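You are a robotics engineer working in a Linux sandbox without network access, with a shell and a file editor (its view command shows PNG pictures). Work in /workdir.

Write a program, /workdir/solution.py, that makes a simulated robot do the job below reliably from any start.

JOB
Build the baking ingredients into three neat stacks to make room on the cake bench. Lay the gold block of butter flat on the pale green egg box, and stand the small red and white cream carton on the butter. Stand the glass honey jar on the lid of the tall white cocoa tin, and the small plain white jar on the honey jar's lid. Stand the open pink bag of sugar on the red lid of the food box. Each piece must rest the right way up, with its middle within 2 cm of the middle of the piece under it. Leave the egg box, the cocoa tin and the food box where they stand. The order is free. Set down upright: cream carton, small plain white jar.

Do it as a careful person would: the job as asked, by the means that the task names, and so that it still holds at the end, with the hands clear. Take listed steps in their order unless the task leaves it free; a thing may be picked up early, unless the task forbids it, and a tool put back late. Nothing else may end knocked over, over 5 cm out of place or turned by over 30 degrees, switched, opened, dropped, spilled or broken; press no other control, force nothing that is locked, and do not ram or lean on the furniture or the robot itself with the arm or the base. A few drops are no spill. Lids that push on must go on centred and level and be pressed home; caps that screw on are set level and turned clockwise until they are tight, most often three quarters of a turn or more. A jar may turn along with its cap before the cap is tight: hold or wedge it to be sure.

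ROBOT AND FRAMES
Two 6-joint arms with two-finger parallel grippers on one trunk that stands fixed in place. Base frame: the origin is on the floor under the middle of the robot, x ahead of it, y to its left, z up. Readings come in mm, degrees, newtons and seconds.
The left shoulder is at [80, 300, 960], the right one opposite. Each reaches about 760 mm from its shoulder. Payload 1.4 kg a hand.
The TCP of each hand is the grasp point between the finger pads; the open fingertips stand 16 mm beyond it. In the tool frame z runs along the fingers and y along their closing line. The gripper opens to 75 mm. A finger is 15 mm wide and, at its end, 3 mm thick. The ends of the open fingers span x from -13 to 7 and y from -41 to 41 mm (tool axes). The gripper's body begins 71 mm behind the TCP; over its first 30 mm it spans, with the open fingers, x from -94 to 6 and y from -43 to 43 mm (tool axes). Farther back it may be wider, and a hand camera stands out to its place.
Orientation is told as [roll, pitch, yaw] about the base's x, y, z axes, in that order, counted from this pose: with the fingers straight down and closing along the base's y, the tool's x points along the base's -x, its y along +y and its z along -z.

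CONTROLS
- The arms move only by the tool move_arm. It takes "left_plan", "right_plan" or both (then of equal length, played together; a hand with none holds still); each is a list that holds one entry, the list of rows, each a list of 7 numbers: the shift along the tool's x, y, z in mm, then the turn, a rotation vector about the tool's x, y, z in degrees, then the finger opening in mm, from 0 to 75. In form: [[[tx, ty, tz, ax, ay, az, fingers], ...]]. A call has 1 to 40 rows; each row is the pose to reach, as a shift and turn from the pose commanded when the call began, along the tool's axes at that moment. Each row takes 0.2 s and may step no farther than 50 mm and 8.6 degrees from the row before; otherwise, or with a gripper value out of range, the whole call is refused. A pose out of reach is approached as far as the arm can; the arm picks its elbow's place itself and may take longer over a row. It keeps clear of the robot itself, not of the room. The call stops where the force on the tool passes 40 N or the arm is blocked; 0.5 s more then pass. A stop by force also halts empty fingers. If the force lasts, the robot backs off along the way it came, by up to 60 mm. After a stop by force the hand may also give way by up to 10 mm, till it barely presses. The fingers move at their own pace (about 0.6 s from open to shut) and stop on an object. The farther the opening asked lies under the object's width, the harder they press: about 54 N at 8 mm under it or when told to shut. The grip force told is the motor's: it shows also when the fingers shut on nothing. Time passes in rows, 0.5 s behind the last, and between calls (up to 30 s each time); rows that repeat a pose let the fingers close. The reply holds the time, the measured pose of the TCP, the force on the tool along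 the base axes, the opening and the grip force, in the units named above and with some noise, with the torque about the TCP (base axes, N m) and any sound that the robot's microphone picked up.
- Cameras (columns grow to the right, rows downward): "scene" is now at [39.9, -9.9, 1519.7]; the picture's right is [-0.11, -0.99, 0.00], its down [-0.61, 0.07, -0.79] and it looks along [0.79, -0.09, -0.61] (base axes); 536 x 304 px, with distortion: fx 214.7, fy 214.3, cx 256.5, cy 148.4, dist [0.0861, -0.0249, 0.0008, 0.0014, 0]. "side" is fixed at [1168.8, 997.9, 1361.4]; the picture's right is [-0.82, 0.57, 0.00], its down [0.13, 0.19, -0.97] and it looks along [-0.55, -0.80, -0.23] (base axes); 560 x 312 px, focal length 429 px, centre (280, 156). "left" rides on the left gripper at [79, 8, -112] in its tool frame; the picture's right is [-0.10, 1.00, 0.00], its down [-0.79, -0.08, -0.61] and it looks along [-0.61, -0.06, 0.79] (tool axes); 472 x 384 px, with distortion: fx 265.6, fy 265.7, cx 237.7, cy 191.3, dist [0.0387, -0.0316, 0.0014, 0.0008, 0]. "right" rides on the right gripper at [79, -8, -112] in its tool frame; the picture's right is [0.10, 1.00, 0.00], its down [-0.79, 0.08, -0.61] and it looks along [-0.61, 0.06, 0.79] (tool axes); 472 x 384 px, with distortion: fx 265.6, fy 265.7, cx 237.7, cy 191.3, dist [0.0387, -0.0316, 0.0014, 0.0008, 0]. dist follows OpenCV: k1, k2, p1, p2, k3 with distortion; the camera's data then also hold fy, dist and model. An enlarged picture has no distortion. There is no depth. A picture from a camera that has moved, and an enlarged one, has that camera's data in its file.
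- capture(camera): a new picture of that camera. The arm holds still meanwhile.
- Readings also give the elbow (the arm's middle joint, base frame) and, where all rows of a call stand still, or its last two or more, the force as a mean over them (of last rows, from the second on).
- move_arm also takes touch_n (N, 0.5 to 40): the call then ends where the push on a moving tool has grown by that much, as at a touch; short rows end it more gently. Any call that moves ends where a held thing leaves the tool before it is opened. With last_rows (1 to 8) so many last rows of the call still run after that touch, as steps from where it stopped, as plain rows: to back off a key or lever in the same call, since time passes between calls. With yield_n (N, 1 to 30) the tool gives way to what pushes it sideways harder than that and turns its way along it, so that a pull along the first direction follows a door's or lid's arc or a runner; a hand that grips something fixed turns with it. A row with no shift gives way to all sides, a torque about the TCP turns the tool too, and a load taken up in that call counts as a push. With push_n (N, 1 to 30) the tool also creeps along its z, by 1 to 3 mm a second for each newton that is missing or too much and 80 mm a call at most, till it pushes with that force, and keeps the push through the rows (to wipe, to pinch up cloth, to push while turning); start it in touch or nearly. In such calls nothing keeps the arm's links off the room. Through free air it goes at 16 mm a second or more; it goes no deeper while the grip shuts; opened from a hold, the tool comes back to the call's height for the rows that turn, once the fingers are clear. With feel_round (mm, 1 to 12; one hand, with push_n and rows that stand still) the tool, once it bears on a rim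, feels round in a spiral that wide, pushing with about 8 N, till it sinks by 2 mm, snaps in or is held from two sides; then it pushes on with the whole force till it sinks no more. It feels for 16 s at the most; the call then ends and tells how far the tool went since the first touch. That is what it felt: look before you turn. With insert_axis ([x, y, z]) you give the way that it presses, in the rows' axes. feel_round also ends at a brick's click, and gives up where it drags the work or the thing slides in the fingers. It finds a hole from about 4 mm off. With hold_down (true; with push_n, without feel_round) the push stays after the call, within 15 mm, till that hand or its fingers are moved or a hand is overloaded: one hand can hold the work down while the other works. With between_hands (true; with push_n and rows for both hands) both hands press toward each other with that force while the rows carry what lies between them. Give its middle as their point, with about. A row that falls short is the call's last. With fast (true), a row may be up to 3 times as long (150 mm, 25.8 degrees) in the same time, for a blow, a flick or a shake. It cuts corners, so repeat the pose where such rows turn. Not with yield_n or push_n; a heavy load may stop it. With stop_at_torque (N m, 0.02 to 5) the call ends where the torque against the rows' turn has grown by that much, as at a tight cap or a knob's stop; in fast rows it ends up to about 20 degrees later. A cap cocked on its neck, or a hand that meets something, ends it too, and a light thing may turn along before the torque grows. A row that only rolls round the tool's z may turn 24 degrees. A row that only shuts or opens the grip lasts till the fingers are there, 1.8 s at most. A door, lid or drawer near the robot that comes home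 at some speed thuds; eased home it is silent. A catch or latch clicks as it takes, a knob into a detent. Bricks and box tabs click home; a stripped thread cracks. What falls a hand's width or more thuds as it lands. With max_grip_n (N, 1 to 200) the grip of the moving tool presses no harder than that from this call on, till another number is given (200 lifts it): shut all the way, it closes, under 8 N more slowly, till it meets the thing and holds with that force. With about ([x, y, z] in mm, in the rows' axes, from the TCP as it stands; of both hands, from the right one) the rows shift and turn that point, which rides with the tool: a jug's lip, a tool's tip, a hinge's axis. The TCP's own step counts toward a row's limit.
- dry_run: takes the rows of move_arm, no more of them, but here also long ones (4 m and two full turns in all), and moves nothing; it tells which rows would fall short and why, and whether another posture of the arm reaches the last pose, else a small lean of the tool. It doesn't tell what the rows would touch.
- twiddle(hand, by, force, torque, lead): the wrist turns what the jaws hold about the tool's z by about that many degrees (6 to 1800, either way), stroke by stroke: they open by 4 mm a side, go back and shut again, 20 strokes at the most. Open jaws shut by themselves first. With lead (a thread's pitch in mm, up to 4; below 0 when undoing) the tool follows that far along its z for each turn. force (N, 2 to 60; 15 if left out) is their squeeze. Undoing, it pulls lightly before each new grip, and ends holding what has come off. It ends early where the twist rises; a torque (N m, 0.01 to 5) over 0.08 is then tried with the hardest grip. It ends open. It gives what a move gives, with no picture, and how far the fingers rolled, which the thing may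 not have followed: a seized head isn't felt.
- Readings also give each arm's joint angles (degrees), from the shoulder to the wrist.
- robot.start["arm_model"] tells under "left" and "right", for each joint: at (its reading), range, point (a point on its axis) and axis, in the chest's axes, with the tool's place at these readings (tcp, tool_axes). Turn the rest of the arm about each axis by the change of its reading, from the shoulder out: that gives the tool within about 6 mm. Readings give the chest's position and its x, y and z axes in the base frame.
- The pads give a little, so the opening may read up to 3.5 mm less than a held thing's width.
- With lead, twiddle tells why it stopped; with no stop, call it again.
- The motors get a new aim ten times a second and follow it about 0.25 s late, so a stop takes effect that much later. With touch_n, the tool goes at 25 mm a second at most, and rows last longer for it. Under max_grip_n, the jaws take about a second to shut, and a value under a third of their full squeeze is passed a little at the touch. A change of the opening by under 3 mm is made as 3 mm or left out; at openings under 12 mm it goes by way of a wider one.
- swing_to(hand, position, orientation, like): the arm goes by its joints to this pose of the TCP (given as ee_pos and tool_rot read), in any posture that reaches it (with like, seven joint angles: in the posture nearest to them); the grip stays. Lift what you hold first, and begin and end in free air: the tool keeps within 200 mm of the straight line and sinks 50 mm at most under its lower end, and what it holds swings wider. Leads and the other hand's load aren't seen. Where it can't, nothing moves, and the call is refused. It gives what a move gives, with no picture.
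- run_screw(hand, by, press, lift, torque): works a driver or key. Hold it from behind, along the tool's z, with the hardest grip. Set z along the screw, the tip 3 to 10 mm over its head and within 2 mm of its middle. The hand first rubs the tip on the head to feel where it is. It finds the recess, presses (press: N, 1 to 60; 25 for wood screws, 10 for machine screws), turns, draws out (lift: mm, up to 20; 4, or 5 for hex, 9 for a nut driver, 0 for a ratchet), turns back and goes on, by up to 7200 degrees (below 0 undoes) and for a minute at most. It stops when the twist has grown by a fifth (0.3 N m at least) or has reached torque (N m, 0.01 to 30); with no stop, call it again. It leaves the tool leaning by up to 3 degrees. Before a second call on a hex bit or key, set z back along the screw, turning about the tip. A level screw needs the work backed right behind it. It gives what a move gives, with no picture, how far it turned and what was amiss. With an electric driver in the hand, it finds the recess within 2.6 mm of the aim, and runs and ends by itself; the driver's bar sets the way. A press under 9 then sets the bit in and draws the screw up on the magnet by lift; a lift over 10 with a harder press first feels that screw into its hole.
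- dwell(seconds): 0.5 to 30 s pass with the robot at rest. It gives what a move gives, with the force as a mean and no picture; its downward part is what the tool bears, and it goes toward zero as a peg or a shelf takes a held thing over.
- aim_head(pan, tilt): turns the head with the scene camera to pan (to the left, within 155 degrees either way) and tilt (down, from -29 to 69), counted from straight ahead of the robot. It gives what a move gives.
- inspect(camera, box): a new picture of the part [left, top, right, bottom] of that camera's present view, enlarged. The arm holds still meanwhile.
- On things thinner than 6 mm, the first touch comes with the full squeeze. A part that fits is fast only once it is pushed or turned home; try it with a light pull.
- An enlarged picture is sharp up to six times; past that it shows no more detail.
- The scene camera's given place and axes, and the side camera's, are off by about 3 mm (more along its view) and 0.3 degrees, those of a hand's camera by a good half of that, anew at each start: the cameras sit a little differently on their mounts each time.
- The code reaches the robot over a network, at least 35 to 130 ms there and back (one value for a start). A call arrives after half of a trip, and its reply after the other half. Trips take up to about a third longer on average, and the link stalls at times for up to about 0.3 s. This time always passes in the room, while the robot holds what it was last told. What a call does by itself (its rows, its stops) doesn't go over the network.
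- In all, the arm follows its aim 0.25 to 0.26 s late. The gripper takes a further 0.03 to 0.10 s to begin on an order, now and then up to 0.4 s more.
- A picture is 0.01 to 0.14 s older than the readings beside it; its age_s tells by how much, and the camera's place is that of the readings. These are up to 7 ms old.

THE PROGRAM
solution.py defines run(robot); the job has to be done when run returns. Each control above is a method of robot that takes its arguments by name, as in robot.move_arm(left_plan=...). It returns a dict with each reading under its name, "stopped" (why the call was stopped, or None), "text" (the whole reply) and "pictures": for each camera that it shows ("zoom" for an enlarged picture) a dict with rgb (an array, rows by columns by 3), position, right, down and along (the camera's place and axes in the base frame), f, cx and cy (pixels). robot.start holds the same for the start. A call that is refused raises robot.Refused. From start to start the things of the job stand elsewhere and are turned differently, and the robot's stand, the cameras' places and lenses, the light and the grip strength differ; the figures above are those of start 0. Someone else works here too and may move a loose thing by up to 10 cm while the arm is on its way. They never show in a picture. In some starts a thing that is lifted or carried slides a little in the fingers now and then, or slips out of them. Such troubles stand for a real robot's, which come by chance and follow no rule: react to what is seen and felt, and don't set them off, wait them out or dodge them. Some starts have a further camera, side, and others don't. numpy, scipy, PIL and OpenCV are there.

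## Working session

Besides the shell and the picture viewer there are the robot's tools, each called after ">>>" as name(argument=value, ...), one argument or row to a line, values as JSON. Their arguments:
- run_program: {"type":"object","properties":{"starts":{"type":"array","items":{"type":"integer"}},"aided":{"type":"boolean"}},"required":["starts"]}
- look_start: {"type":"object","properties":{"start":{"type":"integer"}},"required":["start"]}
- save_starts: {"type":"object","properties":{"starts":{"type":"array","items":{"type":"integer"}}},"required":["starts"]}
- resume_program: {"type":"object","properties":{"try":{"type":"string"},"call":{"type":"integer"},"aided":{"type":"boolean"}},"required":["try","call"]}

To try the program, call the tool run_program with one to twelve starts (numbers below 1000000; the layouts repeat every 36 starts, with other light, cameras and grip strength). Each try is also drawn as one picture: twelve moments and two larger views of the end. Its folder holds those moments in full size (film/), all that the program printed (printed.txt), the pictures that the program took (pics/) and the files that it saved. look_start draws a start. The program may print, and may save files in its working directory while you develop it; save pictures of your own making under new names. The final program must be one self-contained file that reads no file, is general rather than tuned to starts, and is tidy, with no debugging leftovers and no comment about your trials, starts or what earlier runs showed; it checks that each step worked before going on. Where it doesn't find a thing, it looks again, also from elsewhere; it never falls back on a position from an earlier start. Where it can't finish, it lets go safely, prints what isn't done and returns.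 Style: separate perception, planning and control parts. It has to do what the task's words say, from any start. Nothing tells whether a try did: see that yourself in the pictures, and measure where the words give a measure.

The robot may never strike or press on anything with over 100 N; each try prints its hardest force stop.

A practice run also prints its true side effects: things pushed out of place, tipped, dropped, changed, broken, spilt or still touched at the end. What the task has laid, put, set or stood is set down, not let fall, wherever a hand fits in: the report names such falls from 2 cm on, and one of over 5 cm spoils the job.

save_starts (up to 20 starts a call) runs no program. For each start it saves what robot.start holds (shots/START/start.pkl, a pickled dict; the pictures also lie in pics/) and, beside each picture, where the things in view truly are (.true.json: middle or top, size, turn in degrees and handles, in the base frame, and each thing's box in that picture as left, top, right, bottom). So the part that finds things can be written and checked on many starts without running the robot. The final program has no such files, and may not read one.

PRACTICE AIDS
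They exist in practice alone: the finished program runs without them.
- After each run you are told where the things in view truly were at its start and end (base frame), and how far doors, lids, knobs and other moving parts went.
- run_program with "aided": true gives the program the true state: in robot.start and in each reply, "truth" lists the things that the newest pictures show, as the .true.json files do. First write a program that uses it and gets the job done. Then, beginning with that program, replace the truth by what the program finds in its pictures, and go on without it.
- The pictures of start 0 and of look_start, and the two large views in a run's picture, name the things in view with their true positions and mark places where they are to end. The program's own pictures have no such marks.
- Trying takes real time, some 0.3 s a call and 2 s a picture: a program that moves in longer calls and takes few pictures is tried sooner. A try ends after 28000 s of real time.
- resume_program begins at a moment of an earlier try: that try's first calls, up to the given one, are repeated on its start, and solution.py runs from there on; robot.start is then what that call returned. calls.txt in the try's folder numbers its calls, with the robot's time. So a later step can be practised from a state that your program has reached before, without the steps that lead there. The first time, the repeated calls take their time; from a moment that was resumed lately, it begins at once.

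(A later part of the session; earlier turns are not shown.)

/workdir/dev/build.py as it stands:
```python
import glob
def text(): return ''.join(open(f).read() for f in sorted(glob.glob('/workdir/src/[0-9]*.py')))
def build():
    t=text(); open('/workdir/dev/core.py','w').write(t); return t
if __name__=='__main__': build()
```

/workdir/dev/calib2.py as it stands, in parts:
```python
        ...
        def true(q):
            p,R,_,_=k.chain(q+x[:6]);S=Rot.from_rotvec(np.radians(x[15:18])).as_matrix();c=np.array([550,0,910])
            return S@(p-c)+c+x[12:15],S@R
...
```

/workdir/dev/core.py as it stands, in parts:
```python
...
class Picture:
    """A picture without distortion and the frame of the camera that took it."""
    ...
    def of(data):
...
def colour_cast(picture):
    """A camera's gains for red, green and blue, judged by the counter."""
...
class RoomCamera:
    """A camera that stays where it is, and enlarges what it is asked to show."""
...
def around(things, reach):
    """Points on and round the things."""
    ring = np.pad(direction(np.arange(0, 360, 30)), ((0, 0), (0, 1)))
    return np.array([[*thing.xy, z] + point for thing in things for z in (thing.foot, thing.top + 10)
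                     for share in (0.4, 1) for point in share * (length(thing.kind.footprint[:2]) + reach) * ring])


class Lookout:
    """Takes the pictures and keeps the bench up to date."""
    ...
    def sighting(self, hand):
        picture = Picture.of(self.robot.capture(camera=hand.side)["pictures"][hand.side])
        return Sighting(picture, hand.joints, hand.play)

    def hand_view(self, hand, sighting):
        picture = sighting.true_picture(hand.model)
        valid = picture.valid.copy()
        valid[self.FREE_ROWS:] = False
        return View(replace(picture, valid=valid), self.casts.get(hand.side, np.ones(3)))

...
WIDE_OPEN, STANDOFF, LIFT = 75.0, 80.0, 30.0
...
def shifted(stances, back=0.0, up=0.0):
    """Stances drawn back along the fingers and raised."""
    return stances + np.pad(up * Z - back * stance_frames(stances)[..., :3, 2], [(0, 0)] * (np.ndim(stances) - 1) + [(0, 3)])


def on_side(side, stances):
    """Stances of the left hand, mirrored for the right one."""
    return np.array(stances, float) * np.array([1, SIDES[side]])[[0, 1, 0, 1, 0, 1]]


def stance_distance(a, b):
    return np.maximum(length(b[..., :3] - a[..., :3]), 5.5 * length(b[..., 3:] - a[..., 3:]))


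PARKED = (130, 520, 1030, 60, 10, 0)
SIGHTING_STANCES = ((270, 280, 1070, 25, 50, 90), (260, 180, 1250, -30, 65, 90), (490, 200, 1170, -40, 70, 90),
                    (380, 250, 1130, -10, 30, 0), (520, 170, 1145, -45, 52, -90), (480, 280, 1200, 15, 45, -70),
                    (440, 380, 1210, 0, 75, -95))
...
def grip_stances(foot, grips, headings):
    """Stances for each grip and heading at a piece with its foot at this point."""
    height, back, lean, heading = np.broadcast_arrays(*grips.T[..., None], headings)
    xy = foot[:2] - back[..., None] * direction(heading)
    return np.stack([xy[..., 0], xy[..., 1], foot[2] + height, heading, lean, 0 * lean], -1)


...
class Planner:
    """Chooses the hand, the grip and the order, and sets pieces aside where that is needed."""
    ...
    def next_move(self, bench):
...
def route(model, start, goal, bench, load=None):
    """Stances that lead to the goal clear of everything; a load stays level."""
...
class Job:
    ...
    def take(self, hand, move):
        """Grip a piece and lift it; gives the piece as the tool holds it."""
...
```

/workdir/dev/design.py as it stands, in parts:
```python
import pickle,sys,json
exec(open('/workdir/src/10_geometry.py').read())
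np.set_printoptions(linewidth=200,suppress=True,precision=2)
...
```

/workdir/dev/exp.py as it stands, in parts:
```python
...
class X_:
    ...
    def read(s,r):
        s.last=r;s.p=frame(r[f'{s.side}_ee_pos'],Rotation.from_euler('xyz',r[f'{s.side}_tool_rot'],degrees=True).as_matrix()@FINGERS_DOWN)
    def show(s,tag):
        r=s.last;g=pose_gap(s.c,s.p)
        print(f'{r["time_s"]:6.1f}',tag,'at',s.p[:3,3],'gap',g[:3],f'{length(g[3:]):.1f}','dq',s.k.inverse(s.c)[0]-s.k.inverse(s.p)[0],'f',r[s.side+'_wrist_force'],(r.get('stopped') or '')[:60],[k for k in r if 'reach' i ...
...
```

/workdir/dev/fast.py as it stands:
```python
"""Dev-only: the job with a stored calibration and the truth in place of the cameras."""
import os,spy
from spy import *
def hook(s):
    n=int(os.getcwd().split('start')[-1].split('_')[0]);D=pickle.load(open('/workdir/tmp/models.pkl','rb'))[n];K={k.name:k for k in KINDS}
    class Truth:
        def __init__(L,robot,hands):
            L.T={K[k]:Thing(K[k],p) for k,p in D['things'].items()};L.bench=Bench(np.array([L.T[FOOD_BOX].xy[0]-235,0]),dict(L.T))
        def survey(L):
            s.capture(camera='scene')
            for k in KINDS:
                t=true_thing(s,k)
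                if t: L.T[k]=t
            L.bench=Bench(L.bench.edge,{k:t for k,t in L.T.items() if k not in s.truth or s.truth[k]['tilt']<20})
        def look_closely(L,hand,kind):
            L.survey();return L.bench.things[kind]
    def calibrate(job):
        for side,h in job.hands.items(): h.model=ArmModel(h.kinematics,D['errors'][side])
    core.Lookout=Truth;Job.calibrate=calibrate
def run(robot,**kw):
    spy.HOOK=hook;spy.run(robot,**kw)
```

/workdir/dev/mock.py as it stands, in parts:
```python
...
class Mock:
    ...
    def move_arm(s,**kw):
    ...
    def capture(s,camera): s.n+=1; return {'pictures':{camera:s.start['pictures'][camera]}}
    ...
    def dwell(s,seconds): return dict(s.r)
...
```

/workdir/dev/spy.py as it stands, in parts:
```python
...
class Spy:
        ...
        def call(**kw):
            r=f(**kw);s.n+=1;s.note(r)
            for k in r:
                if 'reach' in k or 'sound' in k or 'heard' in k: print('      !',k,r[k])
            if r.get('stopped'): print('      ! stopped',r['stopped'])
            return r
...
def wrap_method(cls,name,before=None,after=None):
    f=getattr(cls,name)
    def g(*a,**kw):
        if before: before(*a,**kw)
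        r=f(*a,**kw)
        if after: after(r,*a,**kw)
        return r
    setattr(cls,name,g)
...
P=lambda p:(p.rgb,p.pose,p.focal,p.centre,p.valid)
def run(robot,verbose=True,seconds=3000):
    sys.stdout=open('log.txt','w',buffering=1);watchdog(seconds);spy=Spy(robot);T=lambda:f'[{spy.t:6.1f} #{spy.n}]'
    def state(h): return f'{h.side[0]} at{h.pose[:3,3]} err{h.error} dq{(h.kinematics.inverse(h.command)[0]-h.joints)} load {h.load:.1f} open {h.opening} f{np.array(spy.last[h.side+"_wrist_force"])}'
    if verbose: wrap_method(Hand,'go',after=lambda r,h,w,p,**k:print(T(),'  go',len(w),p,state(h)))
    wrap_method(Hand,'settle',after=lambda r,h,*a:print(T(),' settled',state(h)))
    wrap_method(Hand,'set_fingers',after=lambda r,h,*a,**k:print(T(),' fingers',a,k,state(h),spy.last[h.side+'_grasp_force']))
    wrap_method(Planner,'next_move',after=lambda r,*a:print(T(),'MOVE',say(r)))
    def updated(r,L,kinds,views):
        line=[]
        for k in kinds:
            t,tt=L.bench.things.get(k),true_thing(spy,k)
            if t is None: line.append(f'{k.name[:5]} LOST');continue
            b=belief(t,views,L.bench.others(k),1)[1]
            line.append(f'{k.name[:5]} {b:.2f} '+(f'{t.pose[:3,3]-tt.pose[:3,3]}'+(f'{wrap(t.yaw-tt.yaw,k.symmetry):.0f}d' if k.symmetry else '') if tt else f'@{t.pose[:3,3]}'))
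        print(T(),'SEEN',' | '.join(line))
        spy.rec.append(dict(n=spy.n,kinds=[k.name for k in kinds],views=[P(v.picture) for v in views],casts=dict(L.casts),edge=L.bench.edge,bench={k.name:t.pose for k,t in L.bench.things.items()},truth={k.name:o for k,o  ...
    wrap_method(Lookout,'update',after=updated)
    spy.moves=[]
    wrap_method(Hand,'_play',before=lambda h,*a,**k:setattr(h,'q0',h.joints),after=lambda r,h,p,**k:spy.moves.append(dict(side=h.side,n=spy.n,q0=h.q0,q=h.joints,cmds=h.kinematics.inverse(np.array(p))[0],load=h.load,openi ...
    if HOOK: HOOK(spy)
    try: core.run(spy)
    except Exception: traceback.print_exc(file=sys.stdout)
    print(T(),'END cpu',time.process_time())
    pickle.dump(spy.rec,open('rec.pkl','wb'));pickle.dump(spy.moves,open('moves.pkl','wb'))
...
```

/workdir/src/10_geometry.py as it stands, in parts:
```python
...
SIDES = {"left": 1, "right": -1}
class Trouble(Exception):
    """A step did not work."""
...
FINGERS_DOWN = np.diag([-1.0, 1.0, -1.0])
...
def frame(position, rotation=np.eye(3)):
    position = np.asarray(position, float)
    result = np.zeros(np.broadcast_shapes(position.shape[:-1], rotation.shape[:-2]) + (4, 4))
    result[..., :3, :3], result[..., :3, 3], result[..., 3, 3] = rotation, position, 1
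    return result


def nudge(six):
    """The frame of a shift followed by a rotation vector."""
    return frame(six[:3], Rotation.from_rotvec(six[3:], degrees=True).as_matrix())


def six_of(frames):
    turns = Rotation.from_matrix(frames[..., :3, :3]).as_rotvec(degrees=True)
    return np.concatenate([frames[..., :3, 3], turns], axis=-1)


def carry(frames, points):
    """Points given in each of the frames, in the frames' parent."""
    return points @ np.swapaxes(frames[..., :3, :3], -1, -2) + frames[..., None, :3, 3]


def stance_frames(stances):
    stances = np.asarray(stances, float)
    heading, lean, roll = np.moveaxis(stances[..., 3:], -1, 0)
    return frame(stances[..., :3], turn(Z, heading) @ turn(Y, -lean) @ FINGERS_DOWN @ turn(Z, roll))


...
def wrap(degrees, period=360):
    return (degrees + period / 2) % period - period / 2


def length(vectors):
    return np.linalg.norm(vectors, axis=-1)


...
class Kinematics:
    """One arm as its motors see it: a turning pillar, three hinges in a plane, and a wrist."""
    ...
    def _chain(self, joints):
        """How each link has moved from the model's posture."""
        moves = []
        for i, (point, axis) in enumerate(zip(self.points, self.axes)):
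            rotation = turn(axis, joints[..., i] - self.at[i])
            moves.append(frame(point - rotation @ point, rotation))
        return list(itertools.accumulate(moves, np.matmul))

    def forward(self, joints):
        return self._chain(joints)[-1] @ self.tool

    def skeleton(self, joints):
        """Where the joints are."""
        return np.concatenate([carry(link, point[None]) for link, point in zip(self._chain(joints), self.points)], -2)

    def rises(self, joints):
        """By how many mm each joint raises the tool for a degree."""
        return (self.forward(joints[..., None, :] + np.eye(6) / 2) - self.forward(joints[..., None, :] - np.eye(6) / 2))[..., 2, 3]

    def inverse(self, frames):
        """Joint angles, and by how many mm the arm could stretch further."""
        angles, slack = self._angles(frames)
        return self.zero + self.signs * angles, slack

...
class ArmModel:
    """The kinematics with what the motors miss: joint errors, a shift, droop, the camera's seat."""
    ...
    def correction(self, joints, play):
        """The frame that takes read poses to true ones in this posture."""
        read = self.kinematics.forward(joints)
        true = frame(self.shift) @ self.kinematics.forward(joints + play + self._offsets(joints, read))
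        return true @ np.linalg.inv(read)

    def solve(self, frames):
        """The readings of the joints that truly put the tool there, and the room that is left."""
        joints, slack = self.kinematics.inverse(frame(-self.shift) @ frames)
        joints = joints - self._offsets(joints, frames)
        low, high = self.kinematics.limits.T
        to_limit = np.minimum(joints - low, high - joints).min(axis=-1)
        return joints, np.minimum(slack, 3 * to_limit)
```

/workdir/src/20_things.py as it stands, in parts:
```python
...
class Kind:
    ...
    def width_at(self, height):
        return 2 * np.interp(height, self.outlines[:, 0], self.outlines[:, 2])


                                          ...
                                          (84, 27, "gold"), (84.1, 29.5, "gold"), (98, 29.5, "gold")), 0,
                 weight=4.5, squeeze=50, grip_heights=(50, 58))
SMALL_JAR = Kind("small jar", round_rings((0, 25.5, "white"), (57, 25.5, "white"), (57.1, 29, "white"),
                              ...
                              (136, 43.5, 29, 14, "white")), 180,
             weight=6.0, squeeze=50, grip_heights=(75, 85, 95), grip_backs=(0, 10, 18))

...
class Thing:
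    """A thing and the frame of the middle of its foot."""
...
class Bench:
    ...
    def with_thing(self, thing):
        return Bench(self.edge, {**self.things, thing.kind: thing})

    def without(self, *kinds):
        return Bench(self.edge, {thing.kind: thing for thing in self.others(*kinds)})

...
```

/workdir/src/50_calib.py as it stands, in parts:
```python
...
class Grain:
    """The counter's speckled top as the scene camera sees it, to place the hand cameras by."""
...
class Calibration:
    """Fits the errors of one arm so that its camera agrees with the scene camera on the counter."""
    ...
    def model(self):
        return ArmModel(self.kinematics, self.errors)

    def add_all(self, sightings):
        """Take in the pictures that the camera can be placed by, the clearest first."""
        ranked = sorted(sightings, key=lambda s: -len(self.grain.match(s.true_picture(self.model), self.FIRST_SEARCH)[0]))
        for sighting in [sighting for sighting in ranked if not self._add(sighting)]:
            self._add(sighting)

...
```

View /workdir/start0/pics/000_scene.png

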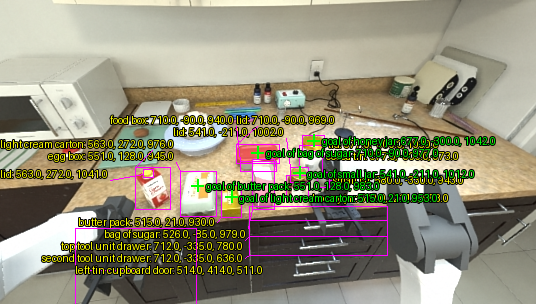

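View /workdir/start0/pics/000_side.png

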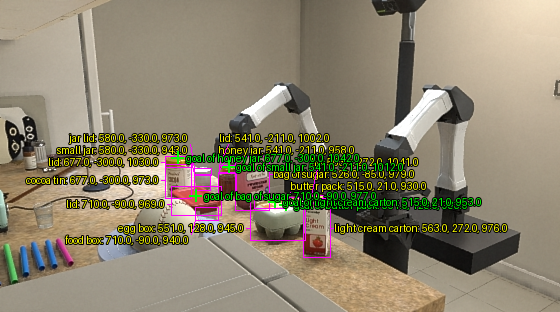

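```bash
cd /workdir; cp -r src tmp/src_v1
python3 - <<'E'
import re
p='/workdir/src/10_geometry.py';t=open(p).read()
old=t[t.index('    def rises(self, joints):'):t.index('    def inverse(self, frames):')]
new='''    def levers(self, joints, point):
        """For each joint, the lever of a weight that hangs at a point of the tool."""
        chain = self._chain(joints)
        axes = np.stack([link[..., :3, :3] @ axis for link, axis in zip(chain, self.axes)], -2)
        return np.cross(axes, carry(chain[-1] @ self.tool, point[None]) - self.skeleton(joints))[..., 2]

'''
t=t.replace(old,new)
open(p,'w').write(t)
p='/workdir/src/20_things.py';t=open(p).read()
t=t.replace('weight=6.0, squeeze=50, grip_heights=(75, 85, 95)','weight=10.0, squeeze=50, grip_heights=(75, 85, 95)').replace('weight=4.5','weight=5.5')
open(p,'w').write(t)
E
cat > src/70_control.py <<'E'


# ======================================================================================
# Control
# ======================================================================================

FREE, LADEN, CAREFUL = 42.0, 24.0, 10.0  # paces, mm a row
MOST_ROWS = 40


@dataclass(frozen=True, eq=False)
class Leg:
    """A stance to go to, the pace, and whether the arm is to bear its load there."""

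    stance: np.ndarray
    pace: float
    bears: bool = False


def pose_gap(wanted, found):
    """Shift and turn from one pose to another, along the base's axes."""
    return six_of(frame(wanted[:3, 3] - found[:3, 3], wanted[:3, :3] @ found[:3, :3].T))


def small_steps(poses):
    """The poses after the first, with more put between them where a step is too long for a row."""
    result = []
    for before, after in zip(poses, poses[1:]):
        step = six_of(np.linalg.inv(before) @ after)
        count = int(max(length(step[:3]) / 48, length(step[3:]) / 8.3)) + 1
        result += [before @ nudge(step * i / count) for i in range(1, count + 1)]
    return np.array(result)


class Hand:
    """Drives one soft arm to true stances: each joint is commanded ahead by what friction and the load take."""

    GIVE = np.degrees(1e-3) / np.array([80, 80, 80, 10.5, 10, 10])  # degrees for each N mm
    FRICTION = np.array([0.55, 0.5, 0.55, 0.75, 0.45, 0.55])        # degrees, till better is learnt
    LOAD_FRICTION = np.array([0, 0.13, 0.15, 0.04, 0.04, 0])        # shares of the sag
    SURPLUS = 0.08     # a load is carried a little high, so that it lands as the arm lets go of its weight
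    MOST_SAG = 62.0    # an arm that rests farther from its command counts as blocked

    def __init__(self, robot, side):
        start = robot.start
        chest = frame(start["chest position"], np.array(start["chest axes"]).T)
        self.robot, self.side = robot, side
        self.kinematics = Kinematics(start["arm_model"][side], chest)
        self.model = ArmModel(self.kinematics)
        self.joints, self.play = self.kinematics.at, np.zeros(6)
        self._read(start)
        self.command = self.read_pose
        self.stance, self.bears = np.r_[self.read_pose[:3, 3], 0, 0, 0], False
        self.friction, self.bias = self.FRICTION, np.zeros(6)
        self.fingers, self.load = WIDE_OPEN, None

    def _read(self, reply):
        rotation = Rotation.from_euler("xyz", reply[f"{self.side}_tool_rot"], degrees=True).as_matrix()
        self.read_pose = frame(reply[f"{self.side}_ee_pos"], rotation @ FINGERS_DOWN)
        joints = self.kinematics.inverse(self.read_pose)[0]
        self.play = np.clip(self.play + self.joints - joints, -ArmModel.PLAY, ArmModel.PLAY)
        self.joints = joints
        self.opening = reply[f"{self.side}_opening"]

    @property
    def pose(self):
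        """Where the tool truly is."""
        return self.model.correction(self.joints, self.play) @ self.read_pose

    @property
    def error(self):
        return pose_gap(stance_frames(self.stance), self.pose)

    def _sag(self, joints):
        if self.load is None:
            return np.zeros_like(joints)
        return self.load.kind.weight * self.GIVE * self.kinematics.levers(joints, self.load.middle)

    def can_hover(self, stance):
        """Whether a call may end with the load in the air at this stance."""
        joints = self.model.solve(stance_frames(stance))[0]
        sag = self._sag(joints)
        lead = sag * (1 + self.LOAD_FRICTION) + np.sign(sag) * self.friction
        return length(pose_gap(*self.kinematics.forward(np.array([joints, joints + lead])))[:3]) < self.MOST_SAG

    def _path(self, legs):
        """A stance and the share of the load borne for each row, easing in and out of every leg."""
        knots = np.array([[*knot.stance, knot.bears] for knot in (self, *legs)], float)
        weight = 0 if self.load is None else self.load.kind.weight
        rows = np.maximum(1.5 * stance_distance(knots[:-1, :6], knots[1:, :6]) / [leg.pace for leg in legs],
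                          np.abs(np.diff(knots[:, 6])) * (2 + 0.7 * weight))
        if self.load is not None:
            rows *= min(1, (MOST_ROWS - 2 - len(legs)) / (rows.sum() + 1))
        path = []
        for start, end, count in zip(knots, knots[1:], rows.astype(int) + 1):
            share = np.arange(1, count + 1)[:, None] / count
            path += list(start + (end - start) * share * share * (3 - 2 * share))
        path = np.array(path + path[-1:])
        return path[:, :6], path[:, 6:]

    def _trends(self, joints):
        """For each row, the way in which each joint has to slide, from -1 to 1."""
        steps = np.diff(joints, axis=0, prepend=[self.joints + self.play]) / 0.15
        return np.array(list(itertools.accumulate(steps, lambda trend, step: np.clip(trend + step, -1, 1),
                                                  initial=np.zeros(6)))[1:])

    def _commands(self, joints, sags, trends):
        leads = self.bias + (1 + self.SURPLUS) * sags + trends * (self.friction + self.LOAD_FRICTION * np.abs(sags))
        return self.kinematics.forward(np.clip(joints + leads, *(self.kinematics.limits + [1, -1]).T))

    def _learn(self, wanted, trend):
        missing = (wanted - self.joints - self.play) * np.abs(trend)
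        self.friction = np.clip(self.friction + 0.45 * missing * trend, 0.05, 1.7)
        self.bias = np.clip(self.bias + 0.3 * missing, -0.8, 0.8)

    def _play(self, poses, **options):
        """Send poses as rows; gives the reason if the robot stopped."""
        poses = small_steps([self.command, *poses])
        for first in range(0, len(poses), MOST_ROWS):
            part = poses[first:first + MOST_ROWS]
            rows = [[*row, self.fingers] for row in six_of(np.linalg.inv(self.command) @ part).round(3).tolist()]
            reply = self.robot.move_arm(**{f"{self.side}_plan": [rows]}, **options)
            self._read(reply)
            if reply["stopped"]:
                self.command = self.read_pose
                return reply["stopped"]
            self.command = part[-1]
        return None

    def go(self, *legs):
        """Move along the legs; with a load, in a single call."""
        stances, shares = self._path(legs)
        joints = self.model.solve(stance_frames(stances))[0]
        sags = shares * self._sag(joints)
        trends = self._trends(joints + self.SURPLUS * sags)
        stopped = self._play(self._commands(joints, sags, trends))
        self.stance, self.bears = stances[-1], legs[-1].bears
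        if stopped:
            self.stance, self.bears = stances[np.argmin(length(stances[:, :2] - self.pose[:2, 3]))], False
            self.stay()
            self.synchronise()
            raise Trouble(f"the {self.side} arm stopped: {stopped}")
        if self.load is None:
            self._learn(joints[-1], trends[-1])

    def stay(self):
        """Take the place where the tool has got to as the one that is wanted."""
        self.stance = np.r_[self.pose[:3, 3], self.stance[3:]]

    def synchronise(self):
        """Make the robot's command and this program's record of it the same."""
        angles = Rotation.from_matrix(self.command[:3, :3] @ FINGERS_DOWN).as_euler("xyz", degrees=True)
        try:
            self._read(self.robot.swing_to(hand=self.side, position=self.command[:3, 3].tolist(),
                                           orientation=angles.tolist()))
        except self.robot.Refused:
            pass

    def settle(self, tolerance=1.5):
        """Take out what friction leaves; gives the distance that remains."""
        for _ in range(5):
            error = self.error
            if length(error[:3]) < tolerance and length(error[3:]) < 0.6 * tolerance:
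                break
            self.go(Leg(self.stance, CAREFUL))
        return length(self.error[:3])

    def set_fingers(self, opening, **options):
        self.fingers = opening
        self._play([self.command] * 4, **options)

    def wait(self):
        self._read(self.robot.dwell(seconds=0.5))
E
cat > src/80_job.py <<'E'


# ======================================================================================
# The job
# ======================================================================================

class Job:
    MOST_MOVES = 12

    def __init__(self, robot):
        self.hands = {side: Hand(robot, side) for side in SIDES}
        for side, hand in self.hands.items():
            back = hand.stance - [60, 0, 0, 0, 0, 0]
            hand.go(*(Leg(stance, FREE) for stance in (back, shifted(back, up=100), on_side(side, PARKED))))
            hand.synchronise()
        self.lookout = Lookout(robot, self.hands)

    @property
    def bench(self):
        return self.lookout.bench

    def calibrate(self):
        grain = Grain(self.lookout.panorama)
        for side, hand in self.hands.items():
            sightings = []
            for stance in on_side(side, SIGHTING_STANCES):
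                hand.go(Leg(stance, FREE))
                hand.wait()
                sightings.append(self.lookout.sighting(hand))
            hand.go(Leg(on_side(side, PARKED), FREE))
            calibration = Calibration(hand.kinematics, grain)
            calibration.add_all(sightings)
            hand.model = calibration.model
            self.lookout.casts[side] = np.median([colour_cast(self.lookout.hand_view(hand, s).picture) for s in sightings], axis=0)

    def travel(self, hand, goal):
        hand.go(*(Leg(stance, FREE) for stance in route(hand.model, hand.stance, goal, self.bench)))

    def reach(self, hand, move):
        """Bring the open fingers round a piece; gives the move as corrected by a close look."""
        kind = move.piece.kind
        self.travel(hand, shifted(move.pick, back=STANDOFF))
        hand.settle(3.0)
        piece = self.lookout.look_closely(hand, kind)
        if length(piece.xy - move.piece.xy) > 8:
            raise Trouble(f"the {kind.name} has been moved")
        heading = move.pick[3] + (wrap(piece.yaw - move.piece.yaw, kind.symmetry) if kind.symmetry else 0)
        pick = grip_stances(piece.pose[:3, 3], move.grip[None], heading)[0, 0]
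        for back in (STANDOFF * 0.75, 0):
            hand.go(Leg(shifted(pick, back=back), CAREFUL))
            hand.settle()
        return replace(move, piece=piece, pick=pick)

    def check_hold(self, hand, move):
        kind = move.piece.kind
        if not -12 < hand.opening - kind.width_at(move.grip[0]) < 6:
            raise Trouble(f"the {hand.side} hand does not hold the {kind.name}")

    def checkpoint(self, hand, move):
        self.check_hold(hand, move)

    def transfer(self, hand, move):
        kind = move.piece.kind
        load = Thing(kind, np.linalg.inv(stance_frames(move.pick)) @ move.piece.pose)
        lifted, hover, rest = shifted(move.pick, up=LIFT), shifted(move.place, up=LIFT), shifted(move.place, up=-3)
        way = route(hand.model, lifted, hover, self.bench.without(kind), load)
        hand.set_fingers(0.0, max_grip_n=kind.squeeze)
        self.check_hold(hand, move)
        hand.load = load
        self.lookout.bench = self.bench.without(kind)
        legs = []
        for stage in ([Leg(move.pick, CAREFUL, True), Leg(lifted, CAREFUL, True)], [Leg(s, LADEN, True) for s in way]):
            legs += stage
            if hand.can_hover(legs[-1].stance):
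                hand.go(*legs)
                legs = []
                self.checkpoint(hand, move)
        hand.go(*legs, Leg(rest, CAREFUL, True), Leg(rest, CAREFUL))
        self.checkpoint(hand, move)
        self.lookout.bench = self.bench.with_thing(move.goal)

    def let_go(self, hand):
        hand.stay()
        hand.go(Leg(hand.stance, CAREFUL))
        hand.set_fingers(WIDE_OPEN)
        hand.load = None
        hand.go(Leg(shifted(hand.stance, back=STANDOFF), CAREFUL))

    def work(self):
        self.calibrate()
        planner = Planner({side: hand.model for side, hand in self.hands.items()})
        for _ in range(self.MOST_MOVES):
            self.lookout.survey()
            move = planner.next_move(self.bench)
            if move is None:
                break
            hand = self.hands[move.side]
            try:
                self.transfer(hand, self.reach(hand, move))
            except Trouble as trouble:
                print(f"Trouble: {trouble}.")
            self.let_go(hand)
            self.lookout.survey()
            self.travel(hand, on_side(move.side, PARKED))


def run(robot):
    Job(robot).work()
E
python3 - <<'E'
p='/workdir/dev/spy.py';t=open(p).read()
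a=t.index('    def state(h)');b=t.index("    wrap_method(Planner")
t=t[:a]+'''    def state(h): return f'{h.side[0]} at{h.pose[:3,3]} err{h.error} dq{(h.kinematics.inverse(h.command)[0]-h.joints)} gap {length(h.command[:3,3]-h.read_pose[:3,3]):.0f} {"B" if h.bears else ""} open {h.opening} f{np.array(spy.last[h.side+"_wrist_force"])}'
    def weight(h):
        if not h.bears: return ''
        s=h._sag(h.joints);return f' W{((h.kinematics.inverse(h.command)[0]-h.joints-h.bias)/s*h.load.kind.weight)[1:4]}'
    if verbose: wrap_method(Hand,'go',after=lambda r,h,*l:print(T(),'  go',len(l),l[-1].pace,state(h),weight(h)))
    wrap_method(Hand,'settle',after=lambda r,h,*a:print(T(),f' settled {r:.1f} F',h.friction*10,'b',h.bias*10))
    wrap_method(Hand,'set_fingers',after=lambda r,h,*a,**k:print(T(),' fingers',a,k,state(h),spy.last[h.side+'_grasp_force']))
'''+t[b:]
t=t.replace("cmds=h.kinematics.inverse(np.array(p))[0],load=h.load,","cmds=h.kinematics.inverse(np.array(p))[0],load=h.load and (h.load.kind.name,h.load.pose),")
open(p,'w').write(t)
p='/workdir/dev/fast.py';t=open(p).read()
t=t.replace("    core.Lookout=Truth;Job.calibrate=calibrate\n",'''    cam=RoomCamera(s,'scene')
    def checkpoint(job,hand,move):
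        k=move.piece.kind;held=Thing(k,hand.pose@hand.load.pose)
        pic=cam.show(around([held,move.goal] if length(held.xy-move.goal.xy)<40 else [held],40));hp=Picture.of(s.capture(camera=hand.side)['pictures'][hand.side])
        o=s.truth.get(k);d0=D0.get(k,0)
        print('   CHECK',k.name,'truth-believed',np.array(o['centre'])+d0-held.middle,'tilt',o['tilt'],'open',hand.opening)
        s.rec.append(dict(n=s.n,kind=k.name,side=hand.side,scene=P(pic),hand=P(hp),joints=hand.joints,play=hand.play,opening=hand.opening,pose=hand.pose,load=hand.load.pose,bench={k.name:t.pose for k,t in job.bench.things.items()},truth={k.name:o for k,o in s.truth.items()}))
        job.check_hold(hand,move)
    D0={}
    core.Lookout=Truth;Job.calibrate=calibrate;Job.checkpoint=checkpoint
''')
open(p,'w').write(t)
E
python3 dev/build.py; cat dev/mkmodels.py; cat > solution.py <<'E'
import sys; sys.path.insert(0,'/workdir/dev'); import fast
def run(robot):
    fast.Job.MOST_MOVES=7
    fast.run(robot)
E
cat dev/mock.py | head -40
```

```text
from tcal import *
out={}
for n in range(12):
    st,T=shot(n);d={}
    for side in SIDES:
        cal,_=calibrate(n,side,(),True);d[side]=cal.errors;print(n,side,len(cal.fixes),cal.errors[[0,1,2,3,4,5,12,13,14]].round(1),flush=True)
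    out[n]=dict(errors=d,things={k.name:t.pose for k,t in T.items()})
pickle.dump(out,open('/workdir/tmp/models.pkl','wb'))
import sys,os; sys.path.insert(0,'/workdir/dev'); sys.path.insert(0,'/workdir')
from xlib import *
class Mock:
    class Refused(Exception): pass
    def __init__(s,n):
        s.start=pickle.load(open(f'/workdir/shots/{n}/start.pkl','rb'));s.r=dict(s.start,stopped=None);s.t=0;s.n=0
        s.k={a:Kin(s.start['arm_model'][a],np.array(s.start['chest position'])) for a in('left','right')}
        s.c={a:(np.array(s.r[a+'_ee_pos']),rot_from_reading(s.r[a+'_tool_rot'])) for a in s.k}
        s.q={a:s.k[a].at for a in s.k}
    def move_arm(s,**kw):
        s.n+=1
        for a in s.k:
            if a+'_plan' in kw:
                rows=kw[a+'_plan'][0];assert len(rows)<=40,len(rows);p0,R0_=s.c[a];s.t+=.2*len(rows)
                for row in rows:
                    p=p0+R0_@row[:3];R=R0_@Rot.from_rotvec(np.radians(row[3:6])).as_matrix()
                    s.q[a],e=s.k[a].ik(p,R,s.q[a])
                    if e>2: print('mock short',a,p.round(),e,file=sys.stderr)
                s.c[a]=(p,R);s.r[a+'_ee_pos']=list(p);s.r[a+'_tool_rot']=list(reading_from_rot(R));s.r[a+'_joint angles']=list(np.insert(s.q[a],2,0))
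        return dict(s.r)
    def capture(s,camera): s.n+=1; return {'pictures':{camera:s.start['pictures'][camera]}}
    def inspect(s,camera,box): s.n+=1; return {'pictures':{'zoom':s.start['pictures'][camera]}}
    def dwell(s,seconds): return dict(s.r)
if __name__=='__main__':
    import solution; os.chdir('/workdir/tmp'); m=Mock(int(sys.argv[1])); t=time.time(); solution.run(m); print('mock done',m.n,m.t,time.time()-t,file=sys.stderr)
```

```bash
cd /workdir; cat > dev/mock2.py <<'E'
"""Dev-only: an ideal arm, to catch coding errors."""
import sys,os,pickle,json; sys.path.insert(0,'/workdir/dev'); sys.path.insert(0,'/workdir')
import build; build.build()
from core import *
class Mock:
    class Refused(Exception): pass
    def __init__(s,n):
        s.start=pickle.load(open(f'/workdir/shots/{n}/start.pkl','rb'));s.r=dict(s.start,stopped=None);s.n=n
        s.c={a:frame(s.r[a+'_ee_pos'],Rotation.from_euler('xyz',s.r[a+'_tool_rot'],degrees=True).as_matrix()@FINGERS_DOWN) for a in SIDES}
        s.start['truth']=json.load(open(f'/workdir/shots/{n}/pics/000_scene.true.json'))['things']
    def put(s,a):
        s.r[a+'_ee_pos']=list(s.c[a][:3,3]);s.r[a+'_tool_rot']=list(Rotation.from_matrix(s.c[a][:3,:3]@FINGERS_DOWN).as_euler('xyz',degrees=True))
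    def move_arm(s,**kw):
        for a in SIDES:
            if a+'_plan' in kw:
                rows=kw[a+'_plan'][0];assert len(rows)<=40,len(rows);s.r['time_s']+=.2*len(rows)+.5
                s.c[a]=s.c[a]@nudge(np.array(rows[-1][:6]));s.put(a);s.r[a+'_opening']=max(rows[-1][6],58)
        return dict(s.r)
    def swing_to(s,**kw): return dict(s.r)
    def capture(s,camera): return {'pictures':{camera:s.start['pictures'][camera]}}
    def inspect(s,camera,box): return {'pictures':{'zoom':s.start['pictures'][camera]}}
    def dwell(s,seconds): return dict(s.r)
if __name__=='__main__':
    import solution; d=f'/workdir/tmp/mock_start{sys.argv[1]}';os.makedirs(d,exist_ok=True);os.chdir(d); solution.run(Mock(int(sys.argv[1])))
E
export OMP_NUM_THREADS=1; timeout 200 python3 dev/mock2.py 1; head -c 3500 tmp/mock_start1/log.txt; tail -5 tmp/mock_start1/log.txt
```

```text
[   4.5 #1]   go 3 42.0 l at[ 130.7  525.7 1030.3] err[-0.7 -5.7 -0.3 -0.7  0.4 -0.9] dq[-0.  0. -0.  0. -0. -0.] gap 0  open 75.0 f[-0.2 -0.5 -0.6] 
[   9.0 #3]   go 3 42.0 r at[ 131.7 -525.3 1030.3] err[-1.7  5.3 -0.3  0.6  0.7  0.9] dq[-0. -0.  0. -0. -0.  0.] gap 0  open 75.0 f[ 0.1  0.5 -0.4] 
[   9.0 #5] MOVE honey jar:right grip[50.  0. 60.] pick[ 424. -159.  960.   24.] place[ 573.  -355.  1088.5   -6. ] cost 0.0
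[  13.7 #6]   go 2 42.0 r at[ 361.1 -185.2 1001. ] err[-0.4 -2.  -1.   0.3  0.3 -0.7] dq[ 0.  0.  0. -0.  0. -0.] gap 0  open 75.0 f[ 0.1  0.5 -0.4] 
[  13.7 #6]  settled 2.3 F [2.3 2.  2.3 3.3 2.4 0.5] b [ 0.2 -2.   2.1  2.8  1.4 -0.3]
[  15.2 #8]   go 1 10.0 r at[ 376.8 -180.5  990.2] err[-0.3  0.4 -0.2  0.1  0.1  0.2] dq[ 0.  0.  0. -0.  0. -0.] gap 0  open 75.0 f[ 0.1  0.5 -0.4] 
[  15.2 #8]  settled 0.5 F [2.  2.1 2.3 3.2 1.1 0.7] b [-0.1 -1.9  2.1  2.9  0.5 -0.2]
[  17.7 #9]   go 1 10.0 r at[ 424.1 -159.1  960.1] err[-0.1  0.1 -0.1  0.   0.   0. ] dq[ 0.  0. -0.  0.  0. -0.] gap 0  open 75.0 f[ 0.1  0.5 -0.4] 
[  17.7 #9]  settled 0.1 F [1.9 2.1 2.3 3.1 0.7 0.7] b [-0.1 -1.9  2.1  2.9  0.3 -0.1]
[  19.0 #10]  fingers (0.0,) {'max_grip_n': 50} r at[ 424.1 -159.1  960.1] err[-0.1  0.1 -0.1  0.   0.   0. ] dq[ 0.  0. -0.  0.  0. -0.] gap 0  open 58 f[ 0.1  0.5 -0.4] 0.1
[  21.9 #11]   go 2 10.0 r at[ 441.  -152.6 1038.3] err[-17.   -6.4 -48.3  -3.2   8.8  -0. ] dq[-0.  0. -0.  0.  0. -0.] gap 0 B open 58 f[ 0.1  0.5 -0.4]  W[-0.7  0.7  0.3]
   CHECK honey jar truth-believed [-17.1  -6.5 -79.3] tilt 0 open 58
[  27.2 #14]   go 3 24.0 r at[ 584.6 -356.7 1172.7] err[-11.6   1.7 -54.2   1.   10.1   0.1] dq[ 0.  0. -0. -0.  0. -0.] gap 0 B open 58 f[ 0.1  0.5 -0.4]  W[-0.5  0.7  0.3]
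   CHECK honey jar truth-believed [-160.8  197.7 -213.7] tilt 0 open 58
[  30.1 #17]   go 2 10.0 r at[ 569.8 -355.1 1082. ] err[ 3.2  0.1  3.5 -0.1 -0.8  0.1] dq[ 0.  0. -0. -0.  0. -0.] gap 0  open 58 f[ 0.1  0.5 -0.4] 
   CHECK honey jar truth-believed [-145.8  196.1 -123. ] tilt 0 open 58
[  31.0 #20]   go 1 10.0 r at[ 568.  -354.8 1081.9] err[ 1.8 -0.3  0.1  0.  -0.1  0. ] dq[ 0.  0. -0. -0.  0. -0.] gap 0  open 58 f[ 0.1  0.5 -0.4] 
[  32.3 #21]  fingers (75.0,) {} r at[ 568.  -354.8 1081.9] err[ 1.8 -0.3  0.1  0.  -0.1  0. ] dq[ 0.  0. -0. -0.  0. -0.] gap 0  open 75.0 f[ 0.1  0.5 -0.4] 0.1
[  35.6 #22]   go 1 10.0 r at[ 497.5 -347.9 1119.7] err[ 3.4 -0.   2.3 -0.1 -0.6  0. ] dq[ 0.  0. -0. -0.  0. -0.] gap 0  open 75.0 f[ 0.1  0.5 -0.4] 
[  39.3 #24]   go 1 42.0 r at[ 129.5 -519.5 1030. ] err[ 0.5 -0.5  0.  -0.1 -0.1  0. ] dq[ 0. -0. -0.  0.  0.  0.] gap 0  open 75.0 f[ 0.1  0.5 -0.4] 
[  39.3 #25] MOVE honey jar:right grip[50.  0. 60.] pick[ 424. -159.  960.   24.] place[ 573.  -355.  1088.5   -6. ] cost 0.0
[  44.0 #26]   go 2 42.0 r at[ 360.6 -187.3  999.8] err[ 0.1  0.1  0.2  0.1 -0.  -0.1] dq[ 0.  0. -0. -0.  0. -0.] gap 0  open 75.0 f[ 0.1  0.5 -0.4] 
[  44.0 #26]  settled 0.3 F [1.7 0.5 0.6 0.7 0.9 0.5] b [-0.  -0.8  0.8  0.6  0.1  0.3]
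[  45.5 #28]   go 1 10.0 r at[ 376.4 -180.2  990. ] err[ 0.2  0.1  0.  -0.   0.   0. ] dq[ 0.  0. -0. -0.  0. -0.] gap 0  open 75.0 f[ 0.1  0.5 -0.4] 
[  45.5 #28]  settled 0.2 F [1.7 0.7 0.8 0.8 0.8 0.5] b [-0.  -0.7  0.6  0.6  0.1  0.2]
[  48.0 #29]   go 1 10.0 r at[ 424. -159.  960.] err[ 0.  0. -0. -0. -0.  0.] dq[ 0.  0. -0. -0.  0. -0.] gap 0  open 75.0 f[ 0.1  0.5 -0.4] 
[  48.0 #29]  settled 0.0 F [1.7 0.8 0.8 0.8 0.8 0.5] b [-0.  -0.6  0.6  0.6  0.1  0.2]
[  49.3 #30]  fingers (0.0,) {'m[ 213.8 #140]   go 1 10.0 r at[ 572.2 -354.9 1085. ] err[ 0.2 -0.   0.2 -0.  -0.   0. ] dq[-0.  0. -0.  0. -0. -0.] gap 0  open 58 f[ 0.1  0.5 -0.4] 
[ 215.1 #141]  fingers (75.0,) {} r at[ 572.2 -354.9 1085. ] err[ 0.2 -0.   0.2 -0.  -0.   0. ] dq[-0.  0. -0.  0. -0. -0.] gap 0  open 75.0 f[ 0.1  0.5 -0.4] 0.1
[ 218.4 #142]   go 1 10.0 r at[ 503.  -348.1 1125.1] err[ 0.5  0.4  0.1 -0.  -0.   0. ] dq[-0.  0. -0.  0. -0. -0.] gap 0  open 75.0 f[ 0.1  0.5 -0.4] 
[ 222.3 #144]   go 1 42.0 r at[ 130.1 -520.1 1030. ] err[-0.1  0.1 -0.  -0.  -0.   0. ] dq[ 0.  0. -0.  0.  0.  0.] gap 0  open 75.0 f[ 0.1  0.5 -0.4] 
[ 222.3 #144] END cpu 48.608259988/workdir/dev/spy.py:46: RuntimeWarning: divide by zero encountered in divide
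  s=h._sag(h.joints);return f' W{((h.kinematics.inverse(h.command)[0]-h.joints-h.bias)/s*h.load.kind.weight)[1:4]}'
```

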